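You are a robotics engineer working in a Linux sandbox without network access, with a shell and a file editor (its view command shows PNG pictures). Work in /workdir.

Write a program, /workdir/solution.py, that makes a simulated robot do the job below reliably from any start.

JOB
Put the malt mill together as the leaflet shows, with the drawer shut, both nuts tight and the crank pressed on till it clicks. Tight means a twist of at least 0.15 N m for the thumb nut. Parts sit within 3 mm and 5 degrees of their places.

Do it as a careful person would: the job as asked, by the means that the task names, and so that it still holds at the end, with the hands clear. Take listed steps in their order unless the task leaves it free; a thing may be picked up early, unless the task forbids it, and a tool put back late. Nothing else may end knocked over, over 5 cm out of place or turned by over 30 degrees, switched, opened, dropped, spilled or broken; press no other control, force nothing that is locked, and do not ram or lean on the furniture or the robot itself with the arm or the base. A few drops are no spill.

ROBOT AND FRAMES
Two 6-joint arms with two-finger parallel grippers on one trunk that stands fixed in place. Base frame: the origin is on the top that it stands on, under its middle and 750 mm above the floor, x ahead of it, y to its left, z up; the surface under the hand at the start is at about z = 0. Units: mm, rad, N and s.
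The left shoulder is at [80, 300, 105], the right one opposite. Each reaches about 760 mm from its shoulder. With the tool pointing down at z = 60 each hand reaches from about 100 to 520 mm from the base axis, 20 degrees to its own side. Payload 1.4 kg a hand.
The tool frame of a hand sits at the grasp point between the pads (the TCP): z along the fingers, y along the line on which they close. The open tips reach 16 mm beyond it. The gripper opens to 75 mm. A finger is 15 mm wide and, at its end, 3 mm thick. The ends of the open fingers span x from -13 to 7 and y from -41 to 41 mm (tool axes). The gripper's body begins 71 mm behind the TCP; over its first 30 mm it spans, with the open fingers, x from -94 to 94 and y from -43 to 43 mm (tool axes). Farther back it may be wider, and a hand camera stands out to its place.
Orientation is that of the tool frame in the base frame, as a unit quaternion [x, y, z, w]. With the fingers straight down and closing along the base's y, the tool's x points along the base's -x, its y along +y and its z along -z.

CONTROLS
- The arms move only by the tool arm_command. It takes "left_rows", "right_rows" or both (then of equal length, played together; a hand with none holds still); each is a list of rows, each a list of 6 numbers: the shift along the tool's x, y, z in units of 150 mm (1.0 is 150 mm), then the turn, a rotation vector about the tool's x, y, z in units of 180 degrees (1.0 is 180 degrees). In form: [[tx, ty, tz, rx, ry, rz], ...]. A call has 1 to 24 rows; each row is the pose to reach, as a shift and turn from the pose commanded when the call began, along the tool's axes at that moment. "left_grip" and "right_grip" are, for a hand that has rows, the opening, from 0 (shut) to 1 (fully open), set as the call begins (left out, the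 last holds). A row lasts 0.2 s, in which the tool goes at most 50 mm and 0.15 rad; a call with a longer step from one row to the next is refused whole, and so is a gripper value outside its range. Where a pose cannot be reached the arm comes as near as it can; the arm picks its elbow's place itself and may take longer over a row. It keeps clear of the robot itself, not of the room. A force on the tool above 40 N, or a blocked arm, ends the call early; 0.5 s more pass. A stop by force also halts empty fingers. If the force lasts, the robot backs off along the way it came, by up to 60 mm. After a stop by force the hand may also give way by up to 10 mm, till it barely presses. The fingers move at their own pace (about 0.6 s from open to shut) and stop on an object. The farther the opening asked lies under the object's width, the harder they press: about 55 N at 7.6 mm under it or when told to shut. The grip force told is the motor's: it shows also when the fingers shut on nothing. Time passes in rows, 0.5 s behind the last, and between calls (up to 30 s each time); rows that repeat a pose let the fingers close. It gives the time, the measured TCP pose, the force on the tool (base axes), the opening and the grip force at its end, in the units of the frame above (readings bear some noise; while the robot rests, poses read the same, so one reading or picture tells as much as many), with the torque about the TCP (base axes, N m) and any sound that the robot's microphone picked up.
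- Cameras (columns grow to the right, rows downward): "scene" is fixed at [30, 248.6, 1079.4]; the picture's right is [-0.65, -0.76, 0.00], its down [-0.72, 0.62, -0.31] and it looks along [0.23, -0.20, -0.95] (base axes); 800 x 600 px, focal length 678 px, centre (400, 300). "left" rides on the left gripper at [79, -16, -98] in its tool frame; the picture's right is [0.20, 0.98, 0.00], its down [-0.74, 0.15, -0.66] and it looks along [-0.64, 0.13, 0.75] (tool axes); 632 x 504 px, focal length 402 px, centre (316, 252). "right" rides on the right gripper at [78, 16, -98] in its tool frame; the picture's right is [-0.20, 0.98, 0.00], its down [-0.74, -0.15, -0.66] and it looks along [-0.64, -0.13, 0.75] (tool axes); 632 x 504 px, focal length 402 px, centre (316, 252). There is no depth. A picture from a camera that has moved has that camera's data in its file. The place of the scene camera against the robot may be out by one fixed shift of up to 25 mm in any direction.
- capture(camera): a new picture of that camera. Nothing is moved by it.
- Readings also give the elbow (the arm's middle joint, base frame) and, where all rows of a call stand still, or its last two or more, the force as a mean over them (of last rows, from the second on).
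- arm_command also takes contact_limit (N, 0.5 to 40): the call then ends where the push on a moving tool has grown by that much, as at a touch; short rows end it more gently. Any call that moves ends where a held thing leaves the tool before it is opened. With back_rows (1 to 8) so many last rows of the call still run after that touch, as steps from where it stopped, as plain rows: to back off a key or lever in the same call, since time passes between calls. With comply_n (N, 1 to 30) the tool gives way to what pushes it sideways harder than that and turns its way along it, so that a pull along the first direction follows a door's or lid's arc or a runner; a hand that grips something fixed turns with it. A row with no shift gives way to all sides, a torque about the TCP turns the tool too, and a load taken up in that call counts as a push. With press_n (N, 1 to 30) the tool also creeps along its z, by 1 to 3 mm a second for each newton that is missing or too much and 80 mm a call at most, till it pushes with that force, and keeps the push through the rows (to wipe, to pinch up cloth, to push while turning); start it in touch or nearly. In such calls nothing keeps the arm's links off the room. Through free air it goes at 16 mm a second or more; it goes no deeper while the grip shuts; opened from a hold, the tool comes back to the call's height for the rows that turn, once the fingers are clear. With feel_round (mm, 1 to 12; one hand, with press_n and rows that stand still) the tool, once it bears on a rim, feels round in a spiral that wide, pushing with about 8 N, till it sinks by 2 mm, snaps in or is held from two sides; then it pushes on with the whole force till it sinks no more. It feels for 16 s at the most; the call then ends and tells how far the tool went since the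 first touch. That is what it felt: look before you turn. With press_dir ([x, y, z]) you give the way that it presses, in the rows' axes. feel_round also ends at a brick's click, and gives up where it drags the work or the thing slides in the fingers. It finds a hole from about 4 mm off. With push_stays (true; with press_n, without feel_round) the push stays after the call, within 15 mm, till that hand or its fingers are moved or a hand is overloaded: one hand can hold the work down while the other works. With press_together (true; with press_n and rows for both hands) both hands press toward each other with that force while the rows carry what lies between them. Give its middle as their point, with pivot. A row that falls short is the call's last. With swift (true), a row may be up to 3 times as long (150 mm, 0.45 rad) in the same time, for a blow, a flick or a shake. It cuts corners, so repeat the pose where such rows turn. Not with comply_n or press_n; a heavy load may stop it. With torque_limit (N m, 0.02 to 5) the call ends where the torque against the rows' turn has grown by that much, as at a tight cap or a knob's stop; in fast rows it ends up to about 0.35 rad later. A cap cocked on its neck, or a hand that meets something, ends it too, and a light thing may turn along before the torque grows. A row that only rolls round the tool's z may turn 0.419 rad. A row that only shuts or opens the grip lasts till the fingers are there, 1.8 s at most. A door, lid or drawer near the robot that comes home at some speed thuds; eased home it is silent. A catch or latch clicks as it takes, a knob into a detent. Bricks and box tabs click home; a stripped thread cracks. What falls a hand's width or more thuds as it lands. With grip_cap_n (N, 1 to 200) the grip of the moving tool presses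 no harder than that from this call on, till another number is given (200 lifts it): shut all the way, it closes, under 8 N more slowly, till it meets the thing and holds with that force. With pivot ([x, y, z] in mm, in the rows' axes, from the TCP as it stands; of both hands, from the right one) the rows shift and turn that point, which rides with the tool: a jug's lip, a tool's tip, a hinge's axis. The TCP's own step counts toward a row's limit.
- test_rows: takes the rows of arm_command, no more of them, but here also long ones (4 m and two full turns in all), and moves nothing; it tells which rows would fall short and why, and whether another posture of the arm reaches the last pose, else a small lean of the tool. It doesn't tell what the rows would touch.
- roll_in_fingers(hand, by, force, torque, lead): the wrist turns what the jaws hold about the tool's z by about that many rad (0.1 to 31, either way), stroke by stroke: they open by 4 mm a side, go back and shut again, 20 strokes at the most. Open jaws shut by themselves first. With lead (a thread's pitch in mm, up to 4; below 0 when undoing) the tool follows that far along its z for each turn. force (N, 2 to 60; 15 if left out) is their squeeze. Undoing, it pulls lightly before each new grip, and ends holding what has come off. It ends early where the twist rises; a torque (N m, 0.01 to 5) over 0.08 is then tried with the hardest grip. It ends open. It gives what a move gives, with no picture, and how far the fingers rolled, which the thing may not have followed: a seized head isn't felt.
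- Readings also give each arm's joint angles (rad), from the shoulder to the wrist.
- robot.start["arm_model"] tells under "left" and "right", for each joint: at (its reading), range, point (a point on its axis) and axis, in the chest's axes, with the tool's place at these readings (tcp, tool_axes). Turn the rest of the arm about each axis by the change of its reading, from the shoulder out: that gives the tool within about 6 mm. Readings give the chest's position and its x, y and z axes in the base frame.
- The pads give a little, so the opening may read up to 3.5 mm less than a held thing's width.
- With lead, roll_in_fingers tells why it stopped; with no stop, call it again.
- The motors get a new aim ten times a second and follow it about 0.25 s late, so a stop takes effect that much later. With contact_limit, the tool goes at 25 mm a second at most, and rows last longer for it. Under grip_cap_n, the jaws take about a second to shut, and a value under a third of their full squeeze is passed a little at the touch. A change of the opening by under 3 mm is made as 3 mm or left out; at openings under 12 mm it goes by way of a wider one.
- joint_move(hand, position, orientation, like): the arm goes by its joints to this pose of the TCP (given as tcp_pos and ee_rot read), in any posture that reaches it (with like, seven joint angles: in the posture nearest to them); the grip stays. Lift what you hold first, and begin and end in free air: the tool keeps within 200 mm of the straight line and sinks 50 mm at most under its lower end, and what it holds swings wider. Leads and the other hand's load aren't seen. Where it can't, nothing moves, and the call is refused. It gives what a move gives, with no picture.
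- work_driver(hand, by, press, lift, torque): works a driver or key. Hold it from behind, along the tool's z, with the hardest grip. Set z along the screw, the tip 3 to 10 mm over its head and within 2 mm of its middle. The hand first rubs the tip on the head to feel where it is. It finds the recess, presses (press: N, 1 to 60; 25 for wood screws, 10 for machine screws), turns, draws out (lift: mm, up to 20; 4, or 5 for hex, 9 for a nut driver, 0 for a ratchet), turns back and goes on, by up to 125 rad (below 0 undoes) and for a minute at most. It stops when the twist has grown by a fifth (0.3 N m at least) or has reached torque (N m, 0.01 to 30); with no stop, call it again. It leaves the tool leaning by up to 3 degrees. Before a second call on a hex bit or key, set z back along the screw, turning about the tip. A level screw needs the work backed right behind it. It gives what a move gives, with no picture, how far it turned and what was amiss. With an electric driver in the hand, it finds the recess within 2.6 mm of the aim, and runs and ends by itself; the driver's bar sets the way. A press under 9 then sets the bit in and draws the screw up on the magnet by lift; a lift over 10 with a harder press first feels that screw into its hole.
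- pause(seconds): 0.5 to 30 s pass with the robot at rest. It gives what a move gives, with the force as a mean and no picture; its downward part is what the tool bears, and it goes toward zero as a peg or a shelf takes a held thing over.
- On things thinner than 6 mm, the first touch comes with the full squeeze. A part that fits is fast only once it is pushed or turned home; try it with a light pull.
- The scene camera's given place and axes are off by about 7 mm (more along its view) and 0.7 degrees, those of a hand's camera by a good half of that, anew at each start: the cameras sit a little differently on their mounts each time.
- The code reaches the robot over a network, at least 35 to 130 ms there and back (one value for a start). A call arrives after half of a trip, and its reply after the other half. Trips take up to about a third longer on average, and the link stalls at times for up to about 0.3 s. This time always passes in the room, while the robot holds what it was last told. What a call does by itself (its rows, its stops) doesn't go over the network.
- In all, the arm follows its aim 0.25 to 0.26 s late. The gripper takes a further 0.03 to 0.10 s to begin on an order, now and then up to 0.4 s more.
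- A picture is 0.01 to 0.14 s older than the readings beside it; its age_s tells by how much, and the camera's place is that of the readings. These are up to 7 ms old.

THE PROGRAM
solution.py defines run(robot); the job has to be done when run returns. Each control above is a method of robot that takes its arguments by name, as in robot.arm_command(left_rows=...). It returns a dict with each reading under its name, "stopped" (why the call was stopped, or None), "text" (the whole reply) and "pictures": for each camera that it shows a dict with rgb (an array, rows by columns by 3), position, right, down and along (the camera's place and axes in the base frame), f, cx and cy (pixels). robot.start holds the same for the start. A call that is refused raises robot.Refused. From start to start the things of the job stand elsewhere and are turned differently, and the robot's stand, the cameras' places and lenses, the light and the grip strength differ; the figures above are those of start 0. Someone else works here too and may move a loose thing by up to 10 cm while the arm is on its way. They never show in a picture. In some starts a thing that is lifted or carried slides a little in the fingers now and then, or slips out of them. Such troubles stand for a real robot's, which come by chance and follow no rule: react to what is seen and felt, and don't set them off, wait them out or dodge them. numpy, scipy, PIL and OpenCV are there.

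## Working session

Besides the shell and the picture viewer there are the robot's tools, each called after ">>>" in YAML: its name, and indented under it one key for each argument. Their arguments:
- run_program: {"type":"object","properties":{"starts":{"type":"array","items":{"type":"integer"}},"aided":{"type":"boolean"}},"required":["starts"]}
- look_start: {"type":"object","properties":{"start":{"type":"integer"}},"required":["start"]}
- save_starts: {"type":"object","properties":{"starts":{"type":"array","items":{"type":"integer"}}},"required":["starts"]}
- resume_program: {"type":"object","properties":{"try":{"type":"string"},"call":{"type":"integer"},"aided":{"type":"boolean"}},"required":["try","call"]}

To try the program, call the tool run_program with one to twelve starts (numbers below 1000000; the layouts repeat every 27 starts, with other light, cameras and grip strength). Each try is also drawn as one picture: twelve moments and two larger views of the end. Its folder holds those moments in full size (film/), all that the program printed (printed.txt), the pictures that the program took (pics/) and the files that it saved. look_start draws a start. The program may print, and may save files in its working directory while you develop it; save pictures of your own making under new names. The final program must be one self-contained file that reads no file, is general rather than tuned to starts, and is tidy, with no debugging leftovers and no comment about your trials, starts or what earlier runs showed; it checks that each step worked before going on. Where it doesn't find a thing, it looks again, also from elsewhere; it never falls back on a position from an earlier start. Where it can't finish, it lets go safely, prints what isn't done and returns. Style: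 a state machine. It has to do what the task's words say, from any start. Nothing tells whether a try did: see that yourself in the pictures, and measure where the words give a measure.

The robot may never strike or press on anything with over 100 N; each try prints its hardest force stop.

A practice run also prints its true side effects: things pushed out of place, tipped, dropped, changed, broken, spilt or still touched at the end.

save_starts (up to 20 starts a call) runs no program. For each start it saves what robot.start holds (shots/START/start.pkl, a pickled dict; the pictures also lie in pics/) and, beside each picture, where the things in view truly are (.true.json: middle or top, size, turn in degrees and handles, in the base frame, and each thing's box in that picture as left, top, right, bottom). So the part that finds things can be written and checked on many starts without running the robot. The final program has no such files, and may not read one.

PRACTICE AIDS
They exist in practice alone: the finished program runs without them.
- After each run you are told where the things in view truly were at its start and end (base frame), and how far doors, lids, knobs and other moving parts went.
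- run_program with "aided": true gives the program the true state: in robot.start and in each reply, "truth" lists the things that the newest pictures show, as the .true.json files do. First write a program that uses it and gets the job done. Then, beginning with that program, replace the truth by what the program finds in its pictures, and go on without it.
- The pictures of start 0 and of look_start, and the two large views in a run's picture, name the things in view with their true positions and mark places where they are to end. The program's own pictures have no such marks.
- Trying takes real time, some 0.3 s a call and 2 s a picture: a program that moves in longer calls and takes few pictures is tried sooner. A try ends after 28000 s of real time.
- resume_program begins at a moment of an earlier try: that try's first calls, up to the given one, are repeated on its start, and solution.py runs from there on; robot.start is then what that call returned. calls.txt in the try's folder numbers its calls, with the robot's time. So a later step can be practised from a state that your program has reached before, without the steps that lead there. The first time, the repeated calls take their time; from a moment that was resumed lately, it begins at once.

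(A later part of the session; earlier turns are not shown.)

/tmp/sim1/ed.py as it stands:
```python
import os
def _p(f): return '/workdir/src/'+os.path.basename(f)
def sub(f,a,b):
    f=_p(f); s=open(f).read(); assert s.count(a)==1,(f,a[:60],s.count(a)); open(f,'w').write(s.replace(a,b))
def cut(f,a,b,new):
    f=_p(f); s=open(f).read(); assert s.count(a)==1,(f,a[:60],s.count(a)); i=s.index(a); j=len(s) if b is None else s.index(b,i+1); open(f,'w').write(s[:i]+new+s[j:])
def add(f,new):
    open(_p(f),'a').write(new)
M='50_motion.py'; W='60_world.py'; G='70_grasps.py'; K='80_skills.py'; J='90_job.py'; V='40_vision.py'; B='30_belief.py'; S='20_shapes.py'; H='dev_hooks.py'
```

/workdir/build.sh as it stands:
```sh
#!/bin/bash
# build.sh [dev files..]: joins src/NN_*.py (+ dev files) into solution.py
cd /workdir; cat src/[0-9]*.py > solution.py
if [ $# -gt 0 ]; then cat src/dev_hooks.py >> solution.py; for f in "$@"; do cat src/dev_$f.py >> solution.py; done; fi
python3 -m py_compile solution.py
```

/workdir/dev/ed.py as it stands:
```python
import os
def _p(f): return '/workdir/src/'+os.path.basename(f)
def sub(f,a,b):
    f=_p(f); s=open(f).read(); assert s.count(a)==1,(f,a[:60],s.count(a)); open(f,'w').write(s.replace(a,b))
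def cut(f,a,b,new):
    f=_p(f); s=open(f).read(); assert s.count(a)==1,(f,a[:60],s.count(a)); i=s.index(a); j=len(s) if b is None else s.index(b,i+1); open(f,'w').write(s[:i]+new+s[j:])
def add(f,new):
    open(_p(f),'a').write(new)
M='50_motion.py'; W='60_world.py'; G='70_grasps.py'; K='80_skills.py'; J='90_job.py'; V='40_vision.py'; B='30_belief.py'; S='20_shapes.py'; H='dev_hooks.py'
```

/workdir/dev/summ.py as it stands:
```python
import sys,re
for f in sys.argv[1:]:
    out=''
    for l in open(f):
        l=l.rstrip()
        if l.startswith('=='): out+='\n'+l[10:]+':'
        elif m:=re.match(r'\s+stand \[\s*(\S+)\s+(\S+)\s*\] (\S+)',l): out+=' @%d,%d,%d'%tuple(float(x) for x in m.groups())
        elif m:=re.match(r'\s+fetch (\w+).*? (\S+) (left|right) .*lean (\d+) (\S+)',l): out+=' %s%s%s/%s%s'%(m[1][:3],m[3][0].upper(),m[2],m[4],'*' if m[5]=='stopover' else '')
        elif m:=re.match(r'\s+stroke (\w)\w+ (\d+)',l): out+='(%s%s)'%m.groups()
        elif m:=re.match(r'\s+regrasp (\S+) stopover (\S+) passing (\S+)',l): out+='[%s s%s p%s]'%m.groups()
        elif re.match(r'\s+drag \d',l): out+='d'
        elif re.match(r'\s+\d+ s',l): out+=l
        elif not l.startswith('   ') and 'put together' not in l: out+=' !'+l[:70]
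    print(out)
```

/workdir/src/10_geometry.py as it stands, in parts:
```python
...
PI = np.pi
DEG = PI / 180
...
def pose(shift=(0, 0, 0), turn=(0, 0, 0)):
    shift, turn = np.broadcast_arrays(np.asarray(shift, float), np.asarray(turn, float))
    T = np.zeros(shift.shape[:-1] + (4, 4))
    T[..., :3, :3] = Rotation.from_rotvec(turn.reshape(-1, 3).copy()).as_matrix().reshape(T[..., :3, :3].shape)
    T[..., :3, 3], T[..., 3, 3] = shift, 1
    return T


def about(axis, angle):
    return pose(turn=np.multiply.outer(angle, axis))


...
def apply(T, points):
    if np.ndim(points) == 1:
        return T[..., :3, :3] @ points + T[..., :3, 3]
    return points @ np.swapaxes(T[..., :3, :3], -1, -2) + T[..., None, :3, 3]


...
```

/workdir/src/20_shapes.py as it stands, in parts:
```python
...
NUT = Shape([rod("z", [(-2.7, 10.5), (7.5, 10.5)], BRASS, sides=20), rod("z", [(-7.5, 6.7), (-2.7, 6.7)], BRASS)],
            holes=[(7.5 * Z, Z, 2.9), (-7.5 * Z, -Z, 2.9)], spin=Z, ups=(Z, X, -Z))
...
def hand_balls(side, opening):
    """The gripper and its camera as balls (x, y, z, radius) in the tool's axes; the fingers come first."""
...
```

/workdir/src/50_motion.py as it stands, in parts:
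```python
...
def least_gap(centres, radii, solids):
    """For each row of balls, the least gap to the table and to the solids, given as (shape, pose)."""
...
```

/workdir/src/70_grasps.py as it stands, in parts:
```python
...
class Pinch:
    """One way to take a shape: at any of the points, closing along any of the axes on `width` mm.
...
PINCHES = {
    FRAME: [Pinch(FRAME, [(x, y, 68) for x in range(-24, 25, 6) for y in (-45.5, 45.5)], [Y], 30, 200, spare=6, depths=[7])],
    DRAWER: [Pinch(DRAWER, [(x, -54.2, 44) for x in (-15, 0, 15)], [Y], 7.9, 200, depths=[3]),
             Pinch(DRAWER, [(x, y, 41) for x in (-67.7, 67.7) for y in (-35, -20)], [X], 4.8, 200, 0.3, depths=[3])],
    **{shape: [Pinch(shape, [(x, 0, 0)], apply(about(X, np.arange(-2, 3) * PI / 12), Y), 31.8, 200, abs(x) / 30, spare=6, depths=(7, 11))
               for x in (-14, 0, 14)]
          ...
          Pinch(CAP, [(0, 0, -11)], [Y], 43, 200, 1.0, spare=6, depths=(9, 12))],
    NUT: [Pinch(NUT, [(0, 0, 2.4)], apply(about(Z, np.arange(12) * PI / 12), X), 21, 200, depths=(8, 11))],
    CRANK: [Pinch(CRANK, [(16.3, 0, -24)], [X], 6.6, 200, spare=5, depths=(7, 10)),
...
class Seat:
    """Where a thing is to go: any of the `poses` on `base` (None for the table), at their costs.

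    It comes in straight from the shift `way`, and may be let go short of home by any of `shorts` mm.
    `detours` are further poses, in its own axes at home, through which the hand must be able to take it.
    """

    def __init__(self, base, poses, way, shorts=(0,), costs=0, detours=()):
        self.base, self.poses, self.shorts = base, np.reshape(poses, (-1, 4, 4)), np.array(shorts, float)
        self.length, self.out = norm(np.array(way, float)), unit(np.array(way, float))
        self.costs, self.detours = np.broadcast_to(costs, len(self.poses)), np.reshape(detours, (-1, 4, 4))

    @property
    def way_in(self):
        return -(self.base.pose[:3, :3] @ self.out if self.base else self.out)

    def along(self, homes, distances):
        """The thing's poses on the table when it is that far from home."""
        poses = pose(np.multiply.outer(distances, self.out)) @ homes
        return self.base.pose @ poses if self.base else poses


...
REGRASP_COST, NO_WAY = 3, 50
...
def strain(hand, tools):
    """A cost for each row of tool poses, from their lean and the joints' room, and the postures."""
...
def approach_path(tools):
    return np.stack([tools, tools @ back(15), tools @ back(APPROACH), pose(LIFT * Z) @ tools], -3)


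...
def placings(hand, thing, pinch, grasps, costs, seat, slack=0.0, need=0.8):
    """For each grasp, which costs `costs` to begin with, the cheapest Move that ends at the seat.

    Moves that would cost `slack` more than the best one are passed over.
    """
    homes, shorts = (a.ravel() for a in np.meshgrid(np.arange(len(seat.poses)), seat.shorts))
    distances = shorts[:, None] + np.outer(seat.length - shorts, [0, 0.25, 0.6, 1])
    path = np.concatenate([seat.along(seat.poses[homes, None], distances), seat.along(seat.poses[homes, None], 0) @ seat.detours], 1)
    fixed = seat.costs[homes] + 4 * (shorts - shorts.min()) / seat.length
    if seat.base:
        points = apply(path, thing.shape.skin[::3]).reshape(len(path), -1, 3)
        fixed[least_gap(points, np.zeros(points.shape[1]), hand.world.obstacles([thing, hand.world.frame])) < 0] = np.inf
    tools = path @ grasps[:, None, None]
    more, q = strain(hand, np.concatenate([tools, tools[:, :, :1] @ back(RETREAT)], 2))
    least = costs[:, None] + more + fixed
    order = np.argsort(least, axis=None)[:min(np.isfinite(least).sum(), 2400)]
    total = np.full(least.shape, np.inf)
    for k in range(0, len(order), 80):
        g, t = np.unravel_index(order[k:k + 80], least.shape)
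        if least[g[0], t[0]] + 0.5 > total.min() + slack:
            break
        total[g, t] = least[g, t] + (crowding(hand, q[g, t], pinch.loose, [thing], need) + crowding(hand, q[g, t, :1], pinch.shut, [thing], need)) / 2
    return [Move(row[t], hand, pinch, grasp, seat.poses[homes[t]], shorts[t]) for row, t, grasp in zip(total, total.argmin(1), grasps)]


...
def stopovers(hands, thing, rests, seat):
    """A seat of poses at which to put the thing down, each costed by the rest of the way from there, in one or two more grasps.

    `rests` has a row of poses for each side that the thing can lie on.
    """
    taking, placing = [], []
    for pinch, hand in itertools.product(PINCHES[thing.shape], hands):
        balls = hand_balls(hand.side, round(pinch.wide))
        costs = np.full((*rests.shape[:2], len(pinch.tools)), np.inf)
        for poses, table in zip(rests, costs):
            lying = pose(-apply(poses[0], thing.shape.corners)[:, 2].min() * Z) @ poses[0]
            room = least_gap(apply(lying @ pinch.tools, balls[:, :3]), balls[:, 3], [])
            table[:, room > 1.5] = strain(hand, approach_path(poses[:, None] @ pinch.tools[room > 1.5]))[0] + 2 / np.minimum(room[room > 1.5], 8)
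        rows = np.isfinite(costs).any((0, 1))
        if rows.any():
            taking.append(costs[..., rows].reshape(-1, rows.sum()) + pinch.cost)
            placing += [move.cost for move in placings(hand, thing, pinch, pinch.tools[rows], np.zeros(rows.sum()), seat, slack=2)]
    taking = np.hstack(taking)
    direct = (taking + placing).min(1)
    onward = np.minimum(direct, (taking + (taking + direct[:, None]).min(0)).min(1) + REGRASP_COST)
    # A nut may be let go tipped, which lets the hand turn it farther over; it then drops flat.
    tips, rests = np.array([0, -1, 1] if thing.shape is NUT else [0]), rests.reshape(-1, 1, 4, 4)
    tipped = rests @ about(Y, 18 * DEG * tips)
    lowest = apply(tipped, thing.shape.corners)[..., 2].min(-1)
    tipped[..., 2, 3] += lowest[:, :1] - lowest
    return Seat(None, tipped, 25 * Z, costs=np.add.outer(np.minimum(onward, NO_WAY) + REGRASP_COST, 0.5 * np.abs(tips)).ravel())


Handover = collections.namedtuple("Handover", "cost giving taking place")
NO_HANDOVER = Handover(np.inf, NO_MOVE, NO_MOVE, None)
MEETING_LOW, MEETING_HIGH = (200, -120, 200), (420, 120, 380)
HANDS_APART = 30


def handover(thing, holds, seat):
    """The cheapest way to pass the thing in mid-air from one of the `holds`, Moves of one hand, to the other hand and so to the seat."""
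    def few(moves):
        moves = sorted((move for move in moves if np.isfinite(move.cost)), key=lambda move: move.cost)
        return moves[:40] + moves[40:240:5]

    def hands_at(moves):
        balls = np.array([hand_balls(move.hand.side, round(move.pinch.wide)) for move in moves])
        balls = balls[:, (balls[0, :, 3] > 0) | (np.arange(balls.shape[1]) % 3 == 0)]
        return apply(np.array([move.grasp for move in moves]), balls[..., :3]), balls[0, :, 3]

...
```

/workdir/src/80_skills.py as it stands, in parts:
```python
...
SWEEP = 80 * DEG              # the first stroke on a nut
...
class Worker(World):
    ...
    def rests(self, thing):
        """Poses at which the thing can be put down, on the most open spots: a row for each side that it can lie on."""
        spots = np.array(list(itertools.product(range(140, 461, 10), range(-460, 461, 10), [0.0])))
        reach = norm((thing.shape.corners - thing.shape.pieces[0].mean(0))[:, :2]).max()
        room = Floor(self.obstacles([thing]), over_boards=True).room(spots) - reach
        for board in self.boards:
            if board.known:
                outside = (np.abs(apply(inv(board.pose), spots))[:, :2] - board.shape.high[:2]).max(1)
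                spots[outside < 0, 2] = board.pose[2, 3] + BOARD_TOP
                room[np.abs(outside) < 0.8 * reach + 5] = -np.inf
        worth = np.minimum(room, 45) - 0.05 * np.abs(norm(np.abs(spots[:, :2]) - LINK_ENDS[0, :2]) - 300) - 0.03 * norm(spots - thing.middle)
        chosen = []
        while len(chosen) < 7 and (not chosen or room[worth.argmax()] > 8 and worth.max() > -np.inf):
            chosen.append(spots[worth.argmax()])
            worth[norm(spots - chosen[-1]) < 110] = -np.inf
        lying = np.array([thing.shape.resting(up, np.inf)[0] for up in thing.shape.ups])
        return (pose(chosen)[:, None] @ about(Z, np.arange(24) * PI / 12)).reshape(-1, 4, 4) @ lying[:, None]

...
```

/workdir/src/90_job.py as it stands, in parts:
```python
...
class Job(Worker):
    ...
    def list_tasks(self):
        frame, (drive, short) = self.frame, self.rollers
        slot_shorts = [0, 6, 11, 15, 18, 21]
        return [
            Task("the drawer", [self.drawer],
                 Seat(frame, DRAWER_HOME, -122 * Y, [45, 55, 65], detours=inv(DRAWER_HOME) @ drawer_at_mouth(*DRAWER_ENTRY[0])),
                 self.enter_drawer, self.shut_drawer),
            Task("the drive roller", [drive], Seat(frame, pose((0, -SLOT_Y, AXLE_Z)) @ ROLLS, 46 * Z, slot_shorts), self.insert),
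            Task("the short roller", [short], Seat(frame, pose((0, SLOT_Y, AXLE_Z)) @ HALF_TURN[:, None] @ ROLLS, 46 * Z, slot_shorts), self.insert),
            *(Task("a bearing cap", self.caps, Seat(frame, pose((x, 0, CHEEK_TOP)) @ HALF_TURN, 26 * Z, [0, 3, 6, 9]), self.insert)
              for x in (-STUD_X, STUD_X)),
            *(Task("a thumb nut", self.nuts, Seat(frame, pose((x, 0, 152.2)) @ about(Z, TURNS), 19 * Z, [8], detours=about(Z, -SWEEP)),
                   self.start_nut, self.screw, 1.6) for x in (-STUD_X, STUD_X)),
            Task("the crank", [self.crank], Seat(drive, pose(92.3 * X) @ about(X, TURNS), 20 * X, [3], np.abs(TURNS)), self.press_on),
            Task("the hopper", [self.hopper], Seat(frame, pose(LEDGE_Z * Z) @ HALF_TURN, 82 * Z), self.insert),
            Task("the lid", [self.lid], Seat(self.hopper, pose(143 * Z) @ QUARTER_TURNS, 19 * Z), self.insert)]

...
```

```bash
cd /workdir; cat > dev/e4.py <<'E'
from ed import *
sub(G,'''X), 21, 200, depths=(8, 11))],''','''X), 21, 200, depths=(8, 11)),
          Pinch(NUT, [(0, 0, 0)], [Z], 15, 200, 0.5, spare=6, depths=[11])],''')
cut(G,'''    taking, placing = [], []''','Handover = ','''    # A nut may be let go tipped, which lets the hand turn it farther over; it then drops flat.
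    tips = np.array([0, -1, 1] if thing.shape is NUT else [0])
    rests = rests @ about(Y, 18 * DEG * tips)[:, None, None]
    lowest = apply(rests, thing.shape.corners)[..., 2].min(-1)
    rests[..., 2, 3] += lowest[0] - lowest
    taking, placing = [], []
    for pinch, hand in itertools.product(PINCHES[thing.shape], hands):
        balls = hand_balls(hand.side, round(pinch.wide))
        tools = pinch.tools if thing.shape is not NUT else pinch.tools[np.abs(pinch.tools[:, 1:3, 1]).max(1) > 0.999]
        costs = np.full((*rests.shape[:3], len(tools)), np.inf)
        for k in np.ndindex(rests.shape[:2]):
            room = least_gap(apply(pose(-lowest[0, k[1], 0] * Z) @ rests[k][0] @ tools, balls[:, :3]), balls[:, 3], [])
            costs[k][:, room > 1.5] = strain(hand, approach_path(rests[k][:, None] @ tools[room > 1.5]))[0] + 2 / np.minimum(room[room > 1.5], 8)
        rows = np.isfinite(costs).any((0, 1, 2))
        if rows.any():
            taking.append(costs[..., rows].reshape(len(tips), -1, rows.sum()) + pinch.cost)
            placing += [move.cost for move in placings(hand, thing, pinch, tools[rows], np.zeros(rows.sum()), seat, slack=2)]
    taking = np.concatenate(taking, 2)
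    direct = (taking[0] + placing).min(1)
    onward = np.minimum(direct, (taking[0] + (taking + direct[:, None]).min((0, 1))).min(1) + REGRASP_COST)
    return Seat(None, rests, 25 * Z, costs=np.add.outer(0.5 * np.abs(tips), np.minimum(onward, NO_WAY) + REGRASP_COST).ravel())


''')
E
cd dev; python3 e4.py; cd ..; ./build.sh 0; cd dev; export OMP_NUM_THREADS=1 OPENBLAS_NUM_THREADS=1
(timeout 570 python3 sim.py "[19,13]" > s1.txt 2>&1 &) ; timeout 570 python3 sim.py "[20,22]" > s2.txt 2>&1; sleep 15; python3 summ.py s1.txt s2.txt; grep -E "regrasp|nut" s2.txt | head -20
```

```text
20: @297,-28,-110d draL1.4/23 @227,-8,-20d driR1.4/31 shoL2.7/30 capR1.8/15 capR1.8/15 nutR2.2/30(l110) nutR7.0/15*[inf s5.8 pinf] nutR2.3/22(r135) craR2.8/15 hopL1.8/53 lidL1.3/38   51 s
22: @333,87,-92d draL1.9/38 @183,57,-2dd driR1.0/8 shoL2.2/15 capR2.0/15 capR2.1/23 nutL2.1/23(l124) nutR8.1/38*[inf s6.4 pinf] nutR2.4/30(l140) craR3.1/30 hopL2.0/45 lidL1.6/38   43 s
   fetch nut 2 2.2 right [-1.4  5.3 11.9] lean 30 8.0
      nut 0 [0. 0. 7.] [] [0 0 0]
   fetch nut 1 7.0 right [10.6 -2.8  0. ] lean 15 stopover
   regrasp inf stopover 5.8 passing inf [ 239.4 -462.3   10.4] [ 1.  0. -0.]
   fetch nut 1 2.3 right [10.2 -0.   6.6] lean 22 8.0
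      nut 0 [-0.  0.  7.] [] [0 0 0]
   fetch nut 2 2.1 left [-3.6 -2.1 12.6] lean 23 8.0
      nut 0 [ 0. -0.  7.] [] [0 0 0]
   fetch nut 1 8.1 right [8.7 6.7 0. ] lean 38 stopover
   regrasp inf stopover 6.4 passing inf [ 350.  -157.6   18.4] [ 1.  0. -0.]
   fetch nut 1 2.4 right [ 9.5 -0.   7.9] lean 30 8.0
      nut 0 [-0.  0.  7.] [] [0 0 0]
```

```bash
cd /workdir/dev; python3 summ.py s1.txt;  grep -E "regrasp|nut" s1.txt | head -20; pgrep -fa sim.py
```

```text
19: @351,-4,-92 draL2.9/22 @191,-4,-12d driR1.0/8 shoL2.8/31 capR1.8/15 capR7.0/0*[inf s53.5 p5.4] nutR2.2/30(l105) nutR7.3/22*[inf s5.9 pinf] nutR6.9/15*[inf s5.9 pinf] nutR6.4/8*[inf s5.8 pinf] nutR2.2/30(r140) craR2.8/22 hopL1.7/45 lidL1.6/38   116 s
   regrasp inf stopover 53.5 passing 5.4 [ 211.6 -465.8   11. ] [ 1.  0. -0.]
   fetch nut 2 2.2 right [ 4.8 -2.8 11.9] lean 30 8.0
      nut 0 [ 0. -0.  7.] [] [0 0 0]
   fetch nut 1 7.3 right [10.2 -4.2  0. ] lean 22 stopover
   regrasp inf stopover 5.9 passing inf [ 302.1 -131.2   10.4] [ 1.  0. -0.]
   fetch nut 1 6.9 right [10.6 -0.  -0.4] lean 15 stopover
   regrasp inf stopover 5.9 passing inf [ 311.7 -131.7   10.4] [ 1.  0. -0.]
   fetch nut 1 6.4 right [10.9 -0.   1. ] lean 8 stopover
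   regrasp inf stopover 5.8 passing inf [ 351.2 -242.1   18.4] [ 1.  0. -0.]
   fetch nut 1 2.2 right [ 9.5 -0.   7.9] lean 30 8.0
      nut 0 [-0. -0.  7.] [] [0 0 0]
6588 timeout 570 python3 sim.py [19,13]
```

```bash
cd /workdir; pkill -f sim.py; cat > dev/e5.py <<'E'
from ed import *
sub(G,'''    `detours` are further poses, in its own axes at home, through which the hand must be able to take it.
''','''    `detours` are further poses, in its own axes at home, through which the hand must be able to take it;
    `lean` is the most that the tool may lean there.
''')
sub(G,'costs=0, detours=()):','costs=0, detours=(), lean=PI):')
sub(G,'self.base, self.poses, self.shorts = base, np.reshape(poses, (-1, 4, 4)), np.array(shorts, float)','self.base, self.poses, self.shorts, self.lean = base, np.reshape(poses, (-1, 4, 4)), np.array(shorts, float), lean')
sub(G,'    least = costs[:, None] + more + fixed\n','    least = np.where(-tools[:, :, 0, 2, 2] >= np.cos(seat.lean), costs[:, None] + more + fixed, np.inf)\n')
sub(J,'detours=about(Z, -SWEEP)),','detours=about(Z, -SWEEP), lean=50 * DEG),')
sub(K,'worth = np.minimum(room, 45) - 0.05 *','worth = np.minimum(room, 45) + 0.4 * np.minimum(room, 130) - 0.08 *')
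E
cd dev; python3 e5.py; cd ..; ./build.sh 0; cd dev; export OMP_NUM_THREADS=1 OPENBLAS_NUM_THREADS=1
timeout 400 python3 -u sim.py "[13,22]" > s1.txt 2>&1 & timeout 400 python3 -u sim.py "[19,20]" > s2.txt 2>&1; wait; python3 summ.py s1.txt s2.txt; grep -hE "regrasp|fetch nut" s1.txt s2.txt | head -30
```

```text
13: @334,56,-75d draL1.3/23 @194,16,-15d driR0.9/8 shoL2.5/30 capR2.0/15 capR2.3/15 nutR2.1/30(l115) nutR11.5/7*[inf s10.0 pinf] nutR7.0/30*[inf s6.1 pinf] nutR1.4/22(l135) craR2.9/30 hopL1.7/45 lidL1.6/38   61 s
22: @333,87,-92d draL1.9/38 @183,57,-2dd driR1.0/8 shoL2.2/15 capR2.0/15 capR2.1/23 nutL2.1/23(l124) nutR12.4/38*[inf s10.7 pinf] nutR7.2/30*[inf s6.3 pinf] nutR1.6/23(l140) craR3.1/30 hopL2.0/45 lidL1.6/38   54 s

19: @351,-4,-92 draL2.9/22 @191,-4,-12d driR1.0/8 shoL2.8/31 capR1.8/15 capR7.0/0*[inf s53.5 p5.4] nutR2.2/30(l105) nutR11.5/22*[inf s10.2 pinf] nutR7.0/38*[inf s5.9 pinf] nutR1.4/22(r140) craR2.8/22 hopL1.7/45 lidL1.6/38   77 s
20: @297,-28,-110d draL1.4/23 @227,-8,-20d driR1.4/31 shoL2.7/30 capR1.8/15 capR1.8/15 nutR2.2/30(l110) nutR11.3/15*[inf s10.1 pinf] nutR7.4/22*[inf s6.6 pinf] nutR1.4/23(r135) craR2.8/15 hopL1.8/53 lidL1.3/38   49 s
   fetch nut 2 2.1 right [-5.3 -1.4 11.9] lean 30 8.0
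   fetch nut 1 11.5 right [10.9  1.4  0. ] lean 7 stopover
   regrasp inf stopover 10.0 passing inf [ 331.7 -438.3   10.4] [ 1.  0. -0.]
   fetch nut 1 7.0 right [ 9.5 -0.   7.9] lean 30 stopover
   regrasp inf stopover 6.1 passing inf [ 360.  -330.    17.2] [0.3 0.  1. ]
   fetch nut 1 1.4 right [ 2.1  3.6 12.6] lean 22 8.0
   fetch nut 2 2.1 left [-3.6 -2.1 12.6] lean 23 8.0
   fetch nut 1 12.4 right [8.7 6.7 0. ] lean 38 stopover
   regrasp inf stopover 10.7 passing inf [ 341.7 -398.3   10.4] [ 1.  0. -0.]
   fetch nut 1 7.2 right [ 9.5 -0.   7.9] lean 30 stopover
   regrasp inf stopover 6.3 passing inf [ 340.  -410.     9.2] [0.3 0.  1. ]
   fetch nut 1 1.6 right [ 1.1  4.1 12.6] lean 23 8.0
   regrasp inf stopover 53.5 passing 5.4 [ 144.2 -461.6   11. ] [ 1.  0. -0.]
   fetch nut 2 2.2 right [ 4.8 -2.8 11.9] lean 30 8.0
   fetch nut 1 11.5 right [10.2 -4.2  0. ] lean 22 stopover
   regrasp inf stopover 10.2 passing inf [ 259.4 -462.3   10.4] [ 1.  0. -0.]
   fetch nut 1 7.0 right [ 8.7 -0.   9.1] lean 38 stopover
   regrasp inf stopover 5.9 passing inf [ 250.  -460.     9.2] [0.3 0.  1. ]
   fetch nut 1 1.4 right [ 3.6 -2.1 12.6] lean 22 8.0
   fetch nut 2 2.2 right [-1.4  5.3 11.9] lean 30 8.0
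   fetch nut 1 11.3 right [10.6 -2.8  0. ] lean 15 stopover
   regrasp inf stopover 10.1 passing inf [ 309.4 -462.3   10.4] [ 1.  0. -0.]
   fetch nut 1 7.4 right [10.2 -0.   6.6] lean 22 stopover
   regrasp inf stopover 6.6 passing inf [ 310.  -460.     9.2] [0.3 0.  1. ]
   fetch nut 1 1.4 right [ 3.6 -2.1 12.6] lean 23 8.0
```

```bash
cd /workdir; ./build.sh 0; cp solution.py dev/sol_c7a.py
```

```text
(no output)
```

>>> run_program:
  starts: [2,13,7]
  aided: true

```text
start 2: the program ran to its end; ended at 1769 s after 1065 calls; force stops 2, the hardest at 53 N; side effects: none; picture: runs/044_start2/film.png
truly, at the start (base frame, mm): malt mill frame middle [298.0, -11.0, 77.0], turned -150.0 degrees; short roller middle [265.0, -267.0, 30.0], turned -90.0 degrees; drive roller middle [288.0, -332.0, 30.0], turned -90.0 degrees; bearing cap middle [432.0, -146.0, 18.0], turned -90.0 degrees; bearing cap middle [440.0, -255.0, 28.0], turned -90.0 degrees; mill hopper middle [435.0, 196.0, 80.0], turned 108.0 degrees; hopper lid middle [440.0, 433.0, 34.0], turned -173.0 degrees; grist drawer middle [273.0, 261.0, 36.0], turned -86.0 degrees; thumb nut middle [223.0, -213.0, 16.0], turned -22.0 degrees; thumb nut middle [329.0, -192.0, 16.0], turned 4.0 degrees; mill crank middle [442.0, -344.0, 19.0], turned 0.0 degrees; hopper board middle [354.0, 297.0, 9.0], turned -86.0 degrees; roller board middle [350.0, -275.0, 20.0], turned -90.0 degrees; malt mill leaflet middle [651.0, 25.0, 133.0], turned -90.0 degrees
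truly, at the end (base frame, mm): malt mill frame middle [217.0, -16.0, 77.0], turned -24.0 degrees; bearing cap middle [168.0, 5.0, 130.0], turned -24.0 degrees; mill hopper middle [218.0, -17.0, 160.0], turned -24.0 degrees; hopper lid middle [218.0, -16.0, 243.0], turned 66.0 degrees; grist drawer middle [207.0, -37.0, 38.0], turned -24.0 degrees; thumb nut middle [169.0, 5.0, 154.0], turned 81.0 degrees; mill crank middle [329.0, -86.0, 72.0], turned -114.0 degrees; hopper board middle [354.0, 297.0, 9.0], turned -86.0 degrees; roller board middle [350.0, -275.0, 20.0], turned -90.0 degrees
 0.  -1.9  1.6] 
    see 935 l frame q 0.00 a 0 slack 2.4 [0. 0. 0. 0. 0. 0.] BAD
    see 938 r frame q 0.11 a 112 slack 2.4 [ 2.4 -0.8 -0.6 -0.1 -0.2 -0.1] BAD
    see 938 r hopper q 0.44 a 455 slack 2.8 [-2.4  2.4 -4.9  0.6 -0.7 -1.3] 
    see 941 r frame q 0.60 a 131 slack 2.2 [ 3.2 -1.3 -0.9 -0.3 -0.3 -0.8] 
    see 943 l frame q 0.00 a 0 slack 2.0 [ 0.  0. -0.  0.  0.  0.] BAD
== CK feed the hopper call 946 t 1602 real 1886
      left 0.4 off [-0.9 -1.1 -0. ] 0.3 lag [ 3.7  0.2 -3.1] F [-3.  5.  0.]
    see 976 l frame q 0.00 a 0 slack 2.1 [0. 0. 0. 0. 0. 0.] BAD
   check 1 2 [-0.9  0.7  0.7  0.2  0.  -0.4]
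== CK fetch the lid call 978 t 1631 real 1924
   fetch lid 1.3 left [-2.6  1.5 29.3] lean 25 0.0
    see 985 l lid q 0.58 a 215 slack 10.7 [ 3.  -0.9  0.3  0.7  0.1  0.7] 
the lid: the fingers missed the lid
== CK fetch the lid call 992 t 1657 real 1941
   fetch lid 1.3 left [-2.6  1.5 29.3] lean 24 0.0
    see 1005 l frame q 0.00 a 0 slack 2.2 [0. 0. 0. 0. 0. 0.] BAD
    see 1008 r lid q 0.50 a 249 slack 10.7 [-2.5  1.4 -0.2 -0.2 -0.6  0.7] 
    see 1010 l frame q 0.00 a 0 slack 2.0 [-0.  0.  0.  0.  0.  0.] BAD
== CK feed the lid call 1013 t 1686 real 1970
      left -0.1 off [ 0.3  0.1 -0. ] 0.1 lag [-0.9 -1.2 -1. ] F [ 0. -2.  2.]
    see 1023 l frame q 0.00 a 0 slack 2.0 [ 0. -0.  0.  0.  0.  0.] BAD
   check 1 2 [-0.   1.5 -0.3  0.  -0.2  0.1]
    see 1025 l frame q 0.00 a 0 slack 1.4 [ 0.  0. -0.  0.  0.  0.] BAD
    see 1025 l drawer q 0.00 a 0 slack 2.8 [-0.5 -0.6 -0.3 -0.2  0.2  0. ] BAD
    see 1031 l frame q 0.59 a 175 slack 2.1 [-1.7 -0.1 -2.7  0.4  0.4 -0.6] 
    see 1031 l drawer q 0.00 a 0 slack 1.6 [0. 0. 0. 0. 0. 0.] BAD
    see 1035 r frame q 0.57 a 226 slack 1.9 [-3.5 -0.2  0.4  0.1  0.2  0.2] 
    see 1035 r drawer q 0.68 a 301 slack 11.9 [-0.7 -8.7  1.  -0.5  0.2  0.2] 
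    see 1038 l frame q 0.61 a 150 slack 2.0 [-2.3 -1.2  0.4  0.1  0.1 -0.7] 
    see 1038 l drawer q 0.00 a 0 slack 1.4 [0. 0. 0. 0. 0. 0.] BAD
    see 1041 r frame q 0.23 a 198 slack 2.0 [-0.6 -1.6 -1.6 -0.5 -0.1 -0.3] BAD
    see 1041 r drawer q 0.41 a 140 slack 2.2 [-2.2 -0.6 -2.3 -0.2  0.3  0.3] 
   check 5 3 [ 0.1 -6.2  0.4 -1.  -0.4 -0.5]
the drawer: it sits 6 mm and 1 degrees off
== CK fasten the drawer call 1042 t 1743 real 2019
    see 1064 l frame q 0.00 a 0 slack 3.3 [ 0.4 -0.1 -0.2  0.  -0.   0. ] BAD
    see 1064 l drawer q 0.00 a 0 slack 3.7 [-0.5 -0.4 -0.2  0.  -0.  -0.1] BAD
   check 1 1 [-0.2 -0.3 -0.7 -1.3  0.3 -0.3]
The mill is put together.

start 13: the program ran to its end; ended at 1672 s after 962 calls; force stops 1, the hardest at 40 N; side effects: none; picture: runs/044_start13/film.png
truly, at the start (base frame, mm): malt mill frame middle [284.0, 56.0, 77.0], turned -55.0 degrees; short roller middle [265.0, -217.0, 30.0], turned -90.0 degrees; drive roller middle [288.0, -282.0, 30.0], turned -90.0 degrees; bearing cap middle [440.0, -150.0, 28.0], turned -90.0 degrees; bearing cap middle [366.0, -96.0, 16.0], turned -96.0 degrees; mill hopper middle [430.0, 265.0, 80.0], turned -90.0 degrees; hopper lid middle [467.0, 505.0, 28.0], turned 3.0 degrees; grist drawer middle [252.0, 367.0, 36.0], turned 63.0 degrees; thumb nut middle [438.0, -90.0, 10.0], turned -179.0 degrees; thumb nut middle [339.0, -150.0, 16.0], turned 44.0 degrees; mill crank middle [442.0, -294.0, 19.0], turned 0.0 degrees; hopper board middle [350.0, 340.0, 9.0], turned -90.0 degrees; roller board middle [350.0, -225.0, 20.0], turned -90.0 degrees; malt mill leaflet middle [635.0, 163.0, 133.0], turned -90.0 degrees
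truly, at the end (base frame, mm): malt mill frame middle [198.0, 0.0, 77.0], turned -17.0 degrees; short roller middle [202.0, 16.0, 108.0], turned -107.0 degrees; drive roller middle [215.0, -22.0, 108.0], turned -107.0 degrees; bearing cap middle [147.0, 16.0, 130.0], turned -17.0 degrees; bearing cap middle [249.0, -15.0, 130.0], turned 163.0 degrees; mill hopper middle [438.0, 265.0, 80.0], turned -96.0 degrees; hopper lid middle [467.0, 505.0, 28.0], turned 3.0 degrees; grist drawer middle [190.0, -28.0, 38.0], turned -16.0 degrees; thumb nut middle [147.0, 16.0, 154.0], turned 88.0 degrees; mill crank middle [441.0, -294.0, 19.0], turned 0.0 degrees; hopper board middle [350.0, 340.0, 9.0], turned -90.0 degrees; roller board middle [350.0, -225.0, 20.0], turned -90.0 degrees
ommanded pose is now the measured one {}
a thumb nut: the nut 1 slipped out of the fingers
    see 818 l roller board q 0.33 a 132 slack 1.5 [-0.1  0.1 -0.6 -0.1 -0.   0.1] BAD
== CK fetch a thumb nut call 819 t 1362 real 1343
   fetch nut 1 2.9 left [-1.1  4.1 12.6] lean 25 8.0
    see 824 l roller board q 0.44 a 246 slack 2.3 [-0.1 -0.3 -2.5 -0.3  0.2 -0. ] 
    see 824 l nut 1 q 0.58 a 71 slack 3.5 [0.1 0.4 0.3 3.9 1.9 0. ] 
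a thumb nut: the nut 1 has to be taken another way
== CK fetch a thumb nut call 826 t 1379 real 1360
   fetch nut 1 3.1 left [-1.4  5.3 11.9] lean 28 8.0
    see 841 r nut 1 q 0.35 a 30 slack 1.7 [ 0.2 -0.8 -1.  -0.1  0.  -0. ] 
== CK feed a thumb nut call 844 t 1402 real 1397
      left -0.4 off [ 1.3  0.3 -0. ] 0.3 lag [-1.9  0.2 -0. ] F [-1. -3.  1.]
== CK fasten a thumb nut call 853 t 1414 real 1418
   stroke left 105.0 23
      nut 0 [0.1 0.1 6. ] [10.0, 159.0] [-2. -0.  1.]
      nut 4 [0.  0.  4.7] [10.0, 158.0] [ 0.  1. -1.]
      nut 8 [-0.  -0.   3.4] [10.0, 157.0] [ 1. -1.  1.]
      nut 12 [ 0.  -0.   2.2] [10.0, 156.0] [ 0.  2. -1.]
      nut 16 [ 0. -0.  1.] [10.0, 155.0] [-1.  2. -1.]
  ! 942 stopped in row 15 (left hand): the torque grew by the amount asked; the commanded pose is now the measured one {}
      nut 20 [-0.  0. -0.] [10.0, 154.0] [0. 1. 0.]
  ! 947 stopped in row 3 (left hand): the torque grew by the amount asked; the commanded pose is now the measured one {}
    see 951 r frame q 0.00 a 0 slack 3.2 [ 0.6 -0.4 -0.5 -0.  -0.  -0. ] BAD
    see 951 r nut 1 q 0.00 a 0 slack 3.1 [ 0.1  0.2 -0.1  0.   0.1 -0. ] BAD
   check 1 1 [-0.1 -0.   0.  -0.2 -1.5 -3.9]
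== CK fetch a thumb nut call 952 t 1635 real 1724
a thumb nut: no grasp is found
== CK fetch a thumb nut call 953 t 1638 real 1729
a thumb nut: no grasp is found
== CK fetch a thumb nut call 954 t 1642 real 1733
a thumb nut: no grasp is found
== CK fetch a thumb nut call 955 t 1645 real 1737
a thumb nut: no grasp is found
== CK fetch a thumb nut call 956 t 1649 real 1742
a thumb nut: no grasp is found
== CK fetch a thumb nut call 957 t 1652 real 1746
a thumb nut: no grasp is found
== CK fetch a thumb nut call 958 t 1656 real 1750
a thumb nut: no grasp is found
== CK fetch a thumb nut call 959 t 1659 real 1755
a thumb nut: no grasp is found
== CK fetch a thumb nut call 960 t 1663 real 1760
a thumb nut: no grasp is found
== CK fetch a thumb nut call 961 t 1666 real 1764
a thumb nut: no grasp is found
Not done: a thumb nut, the crank, the hopper, the lid.

start 7: the program ran to its end; ended at 1299 s after 684 calls; force stops 0; side effects: none; picture: runs/044_start7/film.png
truly, at the start (base frame, mm): malt mill frame middle [290.0, -48.0, 77.0], turned -154.0 degrees; short roller middle [206.0, -319.0, 30.0], turned -90.0 degrees; drive roller middle [229.0, -384.0, 30.0], turned -90.0 degrees; bearing cap middle [352.0, -283.0, 24.0], turned 169.0 degrees; bearing cap middle [387.0, -197.0, 16.0], turned 96.0 degrees; mill hopper middle [357.0, 123.0, 80.0], turned -1.0 degrees; hopper lid middle [440.0, 363.0, 29.0], turned -33.0 degrees; grist drawer middle [202.0, 198.0, 36.0], turned -93.0 degrees; thumb nut middle [266.0, -275.0, 16.0], turned 96.0 degrees; mill crank middle [382.0, -395.0, 19.0], turned 0.0 degrees; roller board middle [291.0, -326.0, 20.0], turned -90.0 degrees; hopper board middle [286.0, 223.0, 9.0], turned -93.0 degrees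; malt mill leaflet middle [574.0, -37.0, 133.0], turned -92.0 degrees
truly, at the end (base frame, mm): malt mill frame middle [275.0, -61.0, 77.0], turned -39.0 degrees; short roller middle [285.0, -48.0, 108.0], turned 51.0 degrees; drive roller middle [282.0, -88.0, 108.0], turned -129.0 degrees; bearing cap middle [316.0, -94.0, 130.0], turned 141.0 degrees; bearing cap middle [234.0, -29.0, 130.0], turned 145.0 degrees; mill hopper middle [357.0, 123.0, 80.0], turned -1.0 degrees; hopper lid middle [440.0, 363.0, 29.0], turned -33.0 degrees; grist drawer middle [260.0, -80.0, 38.0], turned -38.0 degrees; thumb nut middle [164.0, -436.0, 16.0], turned 93.0 degrees; thumb nut middle [234.0, -28.0, 154.0], turned -159.0 degrees; mill crank middle [382.0, -395.0, 19.0], turned 0.0 degrees; roller board middle [291.0, -326.0, 20.0], turned -90.0 degrees; hopper board middle [286.0, 223.0, 9.0], turned -93.0 degrees
houlder); short by 9.0 mm and 0.035 rad)'}
a thumb nut: the left arm was held up on its way
    see 559 r frame q 0.17 a 61 slack 2.6 [-2.  -2.3 -1.  -0.2 -0.2  0.4] BAD
== CK fetch a thumb nut call 560 t 1010 real 924
   fetch nut 1 1.6 right [-2.1  3.6 12.6] lean 21 8.0
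    see 563 r roller board q 0.40 a 244 slack 1.9 [ 0.9 -0.2  0.4  0.2 -0.2 -0.1] 
    see 563 r nut 2 q 0.16 a 56 slack 3.4 [-0.2  0.5 -0.9  6.1 17.4  0.1] BAD
    see 563 r nut 1 q 0.63 a 71 slack 3.3 [-0.   0.2 -0.7 -3.7  1.  -0. ] 
    see 574 r frame q 0.34 a 56 slack 2.0 [ 0.4  0.7 -0.6  0.  -0.   0.1] 
    see 576 l nut 1 q 0.31 a 38 slack 1.7 [ 0.2 -1.3 -0.8 -0.1  0.   0. ] 
    see 578 r frame q 0.28 a 63 slack 1.7 [ 1.2 -0.  -0.5 -0.1  0.  -0.3] BAD
== CK feed a thumb nut call 581 t 1045 real 965
      left 0.3 off [-0.   0.1  0. ] 0.2 lag [ 0.8 -1.1 -0.3] F [-1. -1. -1.]
== CK fasten a thumb nut call 591 t 1058 real 987
   stroke left 135.0 30
      nut 0 [ 0.1 -0.2  5.7] [159.0] [-0. -2.  2.]
      nut 4 [ 0.1 -0.2  4.2] [158.0] [-0.  2. -2.]
      nut 8 [ 0.  -0.2  2.7] [156.0] [ 0.  4. -2.]
      nut 12 [ 0.  -0.2  1.2] [155.0] [ 0.  3. -3.]
  ! 664 stopped in row 14 (left hand): the torque grew by the amount asked; the commanded pose is now the measured one {}
      nut 16 [ 0.  -0.2 -0. ] [154.0] [-0.  4. -2.]
  ! 669 stopped in row 3 (left hand): the torque grew by the amount asked; the commanded pose is now the measured one {}
    see 673 r frame q 0.00 a 0 slack 3.1 [ 0.4 -0.1  0.1 -0.   0.  -0.1] BAD
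    see 673 r nut 1 q 0.00 a 0 slack 2.9 [-0.2  0.1 -0.1 -0.1  0.   0. ] BAD
   check 1 1 [-0.2  0.1  0.   0.9  0.9 -4.9]
== CK fetch a thumb nut call 674 t 1264 real 1334
a thumb nut: no grasp is found
== CK fetch a thumb nut call 675 t 1267 real 1338
a thumb nut: no grasp is found
== CK fetch a thumb nut call 676 t 1270 real 1342
a thumb nut: no grasp is found
== CK fetch a thumb nut call 677 t 1273 real 1347
a thumb nut: no grasp is found
== CK fetch a thumb nut call 678 t 1276 real 1352
a thumb nut: no grasp is found
== CK fetch a thumb nut call 679 t 1280 real 1356
a thumb nut: no grasp is found
== CK fetch a thumb nut call 680 t 1283 real 1360
a thumb nut: no grasp is found
== CK fetch a thumb nut call 681 t 1286 real 1364
a thumb nut: no grasp is found
== CK fetch a thumb nut call 682 t 1290 real 1368
a thumb nut: no grasp is found
== CK fetch a thumb nut call 683 t 1293 real 1373
a thumb nut: no grasp is found
Not done: a thumb nut, the crank, the hopper, the lid.
```

```bash
cd /workdir; ls -d runs/04[4-9]*
```

```text
runs/044_start13
runs/044_start2
runs/044_start7
```

```bash
cd /workdir
grep -vE "^    see |== CK" runs/044_start2/printed.txt | cut -c1-230 | head -120
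```

```text
  ! 55 None {'left hand out of reach, approached as far as the arm can': 'row 19 (row 19: joint 6 at its end (1 is at the shoulder); short by 11.0 mm and 0.105 rad)'}
  ! 56 None {'left hand out of reach, approached as far as the arm can': 'row 1 (row 1: joint 6 at its end (1 is at the shoulder); short by 8.0 mm and 0.087 rad)'}
  ! 57 None {'left hand out of reach, approached as far as the arm can': 'row 20 (row 20: joint 4 at its end (1 is at the shoulder); short by 8.0 mm and 0.052 rad)'}
  ! 58 None {'left hand out of reach, approached as far as the arm can': 'row 2 (row 2: joint 4 at its end (1 is at the shoulder); short by 9.0 mm and 0.052 rad)'}
   stand [294.4 -20.5] -120.22230253185553 from [284.4 -10.5] -150.22230245668706
      drag [ 6.  -1.2 -0.2 -0.2 -1.1  0.7] [-2.  0.  0.] [ -0.8   3.6 -10.4]
      drag [11.9 -1.1 -1.5 -0.3 -1.8  1.7] [-6.  3.  3.] [-1.2 -1.1 -9.6]
   fetch drawer 1.3 left [-15.8 -54.2  46.9] lean 15 55.0
      left 44.7 [ 1.2 -0.   1.2 -5.1 -1.   1. ] F [-11.   3.  16.]
      left 13.5 [ 2.3 -0.   1.1 -0.9 -0.8  0.3] F [-2.  3.  2.]
      left 1.9 [ 1.4  0.   1.2 -0.6 -0.8  0.3] F [-2.  2.  0.]
  ! 114 stopped in row 3 (left hand): the held thing left the tool; the commanded pose is now the measured one {}
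the drawer: the left arm was held up on its way
   check 1 1 [ 1.   0.5 -0.1 -0.4 -0.6 -0.9]
   stand [217.6 -14.3] -20.379179486020313 from [287.6 -24.3] -120.379179347353
      drag [-4.5 10.9  7.5  2.4  0.   0.4] [ 8.  0. 14.] [  1.9   4.9 -12.8]
      drag [-7.5 22.3 10.4  4.8  1.1  1.5] [ 9.  3. 14.] [  1.1   3.4 -11.6]
the drive roller: the frame does not slide as it should
  ! 171 stopped in row 1 (left hand): the force on the tool passed its limit at 53 N (the readings are from after the stop); the commanded pose is now the mea {}
      drag [-9.1 11.3  6.1  1.8  0.9  3.3] [10. -0. -3.] [-0.4  0.4 -6.4]
      drag [-5.5 22.1  7.3  4.7  0.3  1.5] [10.  6. 10.] [  0.9  -0.5 -10.7]
      drag [ 0.8 26.   9.9  5.5 -0.6  1. ] [8. 7. 8.] [  1.7  -1.3 -11.2]
  ! 178 stopped in row 4 (left hand): the held thing left the tool; the commanded pose is now the measured one {}
the drive roller: the frame does not slide as it should
the drive roller: the frame is not where it was
      drag [-6.   9.4  4.7  1.7  0.2  1.8] [ 5. 11.  8.] [-2.8  1.9 -7.8]
      drag [-11.5  13.    3.3   2.    1.3   2.3] [ 8. 10.  7.] [-3.5  0.4 -7.9]
      drag [-11.   16.1   2.8   2.3   1.3   2.4] [ 6. 12.  8.] [-4.6  1.3 -7.5]
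      drag [-8.7  9.7  4.3  1.2  1.2  1.7] [-8. 24. 15.] [-19.1 -10.8  -1.6]
  ! 239 stopped in row 1 (left hand): the force on the tool passed its limit at 40 N (the readings are from after the stop); the commanded pose is now the mea {}
      drag [-3.   3.9  3.1  0.4  0.8  1.6] [-6. 21.  8.] [-13.6 -10.6  -0.7]
      drag [-3.5  2.3  2.9  0.4  0.5  1.7] [-5. 21.  8.] [-14.3 -10.9  -1. ]
      drag [-6.5  7.6  3.2  0.9  0.9  0.6] [-14.  19.  11.] [-18.3  -6.8  -8.1]
      drag [-4.7  0.3  4.4 -0.4  0.8  1.5] [-7. 21. 11.] [-17.1 -12.5  -0.9]
      drag [-7.8  6.9  3.7  1.   0.7  0.4] [-15.  18.  11.] [-19.2  -7.1  -8.9]
      drag [-5.3  0.6  3.2 -0.   0.6  2.2] [-6. 20.  6.] [-14.2 -11.   -0.3]
      drag [-5.5  9.   2.5  1.7  0.6 -0.1] [-13.  20.  10.] [-17.7  -5.7  -9.1]
   fetch drive roller 0.9 right [-1.4  0.  10.9] lean 7 0.0
      left 0.4 off [-0.2  0.1  0. ] 0.2 lag [ 1.1 -1.8 -1.4] F [-0.  0.  2.]
   check 2 2 [-0.8  0.1  0.1  0.  -0.3 -0. ]
   fetch short roller 2.8 left [-1.4  5.5  9.4] lean 31 0.0
      left -1.0 off [ 0.1 -0.2  0. ] 0.2 lag [-0.5  1.2  0.6] F [-1.  2. -7.]
   check 2 2 [ 0.3  0.   0.4 -0.   0.2 -0.1]
   fetch cap 1 1.8 right [  0.  -15.4  18.6] lean 15 3.0
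      left -0.5 off [0.2 0.2 0. ] 0.2 lag [-0.2 -1.8 -0.8] F [0. 3. 1.]
   check 1 2 [-0.2 -0.1  0.4 -0.1 -0.6 -0.3]
   fetch cap 2 8.0 right [  9.9 -32.7   6. ] lean 4 stopover
   regrasp inf stopover 54.1 passing 6.1 [ 255.2 -457.    11. ] [ 1.  0. -0.]
      left 15.4 off [-0.9 -1.5 -0. ] 1.5 lag [ 1.7  3.1 -5. ] F [3. 2. 4.]
    caught [ 0.4 -1.2  1.4 -1.5 -0.7 -0.1]
      left -0.3 off [ 0.1 -0.1 -0. ] 0.3 lag [ 0.2  0.5 -0.2] F [2. 0. 2.]
   check 1 2 [ 0.2  0.2  0.  -0.   0.5  0.4]
   fetch nut 2 1.6 right [-4.2  0.  12.6] lean 22 8.0
      left -0.7 off [0.6 0.7 0. ] 0.3 lag [ 0.3  0.8 -0.9] F [1. 1. 1.]
   stroke left 115.0 15
      nut 0 [-0.1  0.3  6.3] [159.0, 16.0] [-1. -1.  1.]
      nut 4 [-0.1  0.3  4.8] [158.0, 16.0] [-1.  2. -2.]
      nut 8 [-0.2  0.2  3.3] [157.0, 16.0] [ 0.  2. -0.]
      nut 12 [-0.2  0.2  2.1] [155.0, 16.0] [-0.  3. -2.]
      nut 16 [-0.2  0.2  0.8] [154.0, 16.0] [-0.  2. -1.]
  ! 690 stopped in row 6 (left hand): the torque grew by the amount asked; the commanded pose is now the measured one {}
  ! 694 stopped in row 3 (left hand): the torque grew by the amount asked; the commanded pose is now the measured one {}
   check 1 1 [ 0.1  0.2  0.1 -1.4 -0.5 -3.8]
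   fetch nut 1 1.7 right [-1.4 -2.5 13. ] lean 16 8.0
      left -0.5 off [ 0.5 -0.9  0. ] 0.2 lag [-0.4  2.3  1. ] F [2. 2. 1.]
   stroke right 140.0 23
      nut 0 [ 0.  -0.2  6.1] [154.0, 159.0] [-1. -1. -1.]
      nut 4 [ 0.  -0.2  4.5] [154.0, 158.0] [-2. -1. -1.]
      nut 8 [ 0.  -0.2  3. ] [154.0, 156.0] [-2. -1. -3.]
      nut 12 [ 0.  -0.2  1.5] [154.0, 155.0] [1. 0. 1.]
  ! 809 stopped in row 20 (right hand): the torque grew by the amount asked; the commanded pose is now the measured one {}
  ! 813 stopped in row 3 (right hand): the torque grew by the amount asked; the commanded pose is now the measured one {}
   check 1 1 [ 0.2 -0.1  0.3 -0.  -1.2 -4.5]
   fetch crank 2.6 right [ 16.3   9.2 -20.2] lean 22 3.0
the crank: the crank is not where it was
   fetch crank 2.6 right [ 16.3   9.2 -20.2] lean 30 3.0
the crank: the crank is not where it was
   fetch crank 2.6 right [ 16.3   9.2 -20.2] lean 24 3.0
  ! 856 stopped in row 15 (right hand): the held thing left the tool; the commanded pose is now the measured one {}
the crank: the crank slipped out of the fingers
   fetch crank 3.9 left [ 16.3  10.  -24. ] lean 20 3.0
      left -0.7 off [-0.1 -0.1  0.2] 0.3 lag [-1.9  1.4 -1.4] F [ 4. -2. -1.]
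      press 4.4 -0.7 [0. 0. 0.] [ 4. -2. -1.]
      press -0.5 0.4 [-1.6  0.6 -0.2] [-0.  0. -4.]
      press 5.5 0.0 [-3.4  0.5 -0.4] [ 5. -2. -1.]
      press 10.9 0.4 [-4.4  0.  -0. ] [10. -4. -1.]
      press 9.8 0.4 [-5.3  0.1 -0.4] [ 9. -4. -3.]
      press 10.8 0.7 [-5.9 -0.1  0.2] [10. -4. -4.]
      press 15.1 -0.2 [-6.7 -0.3  0.2] [13. -7. -3.]
      press 19.5 -0.4 [-7.5 -0.1 -0.2] [18. -8. -2.]
  ! 910 None {'heard': 'snap'}
      press 17.9 -0.5 [-10.1  -1.4   0.2] [ 15. -12.  -5.]
   check 1 2 [-0.1 -0.9  0.  -6.3 -0.1 -0.9]
   fetch hopper 2.0 left [ 58.3  10.1 138.9] lean 45 0.0
      left 0.4 off [-0.9 -1.1 -0. ] 0.3 lag [ 3.7  0.2 -3.1] F [-3.  5.  0.]
   check 1 2 [-0.9  0.7  0.7  0.2  0.  -0.4]
   fetch lid 1.3 left [-2.6  1.5 29.3] lean 25 0.0
the lid: the fingers missed the lid
   fetch lid 1.3 left [-2.6  1.5 29.3] lean 24 0.0
      left -0.1 off [ 0.3  0.1 -0. ] 0.1 lag [-0.9 -1.2 -1. ] F [ 0. -2.  2.]
   check 1 2 [-0.   1.5 -0.3  0.  -0.2  0.1]
   check 5 3 [ 0.1 -6.2  0.4 -1.  -0.4 -0.5]
the drawer: it sits 6 mm and 1 degrees off
   check 1 1 [-0.2 -0.3 -0.7 -1.3  0.3 -0.3]
The mill is put together.
```

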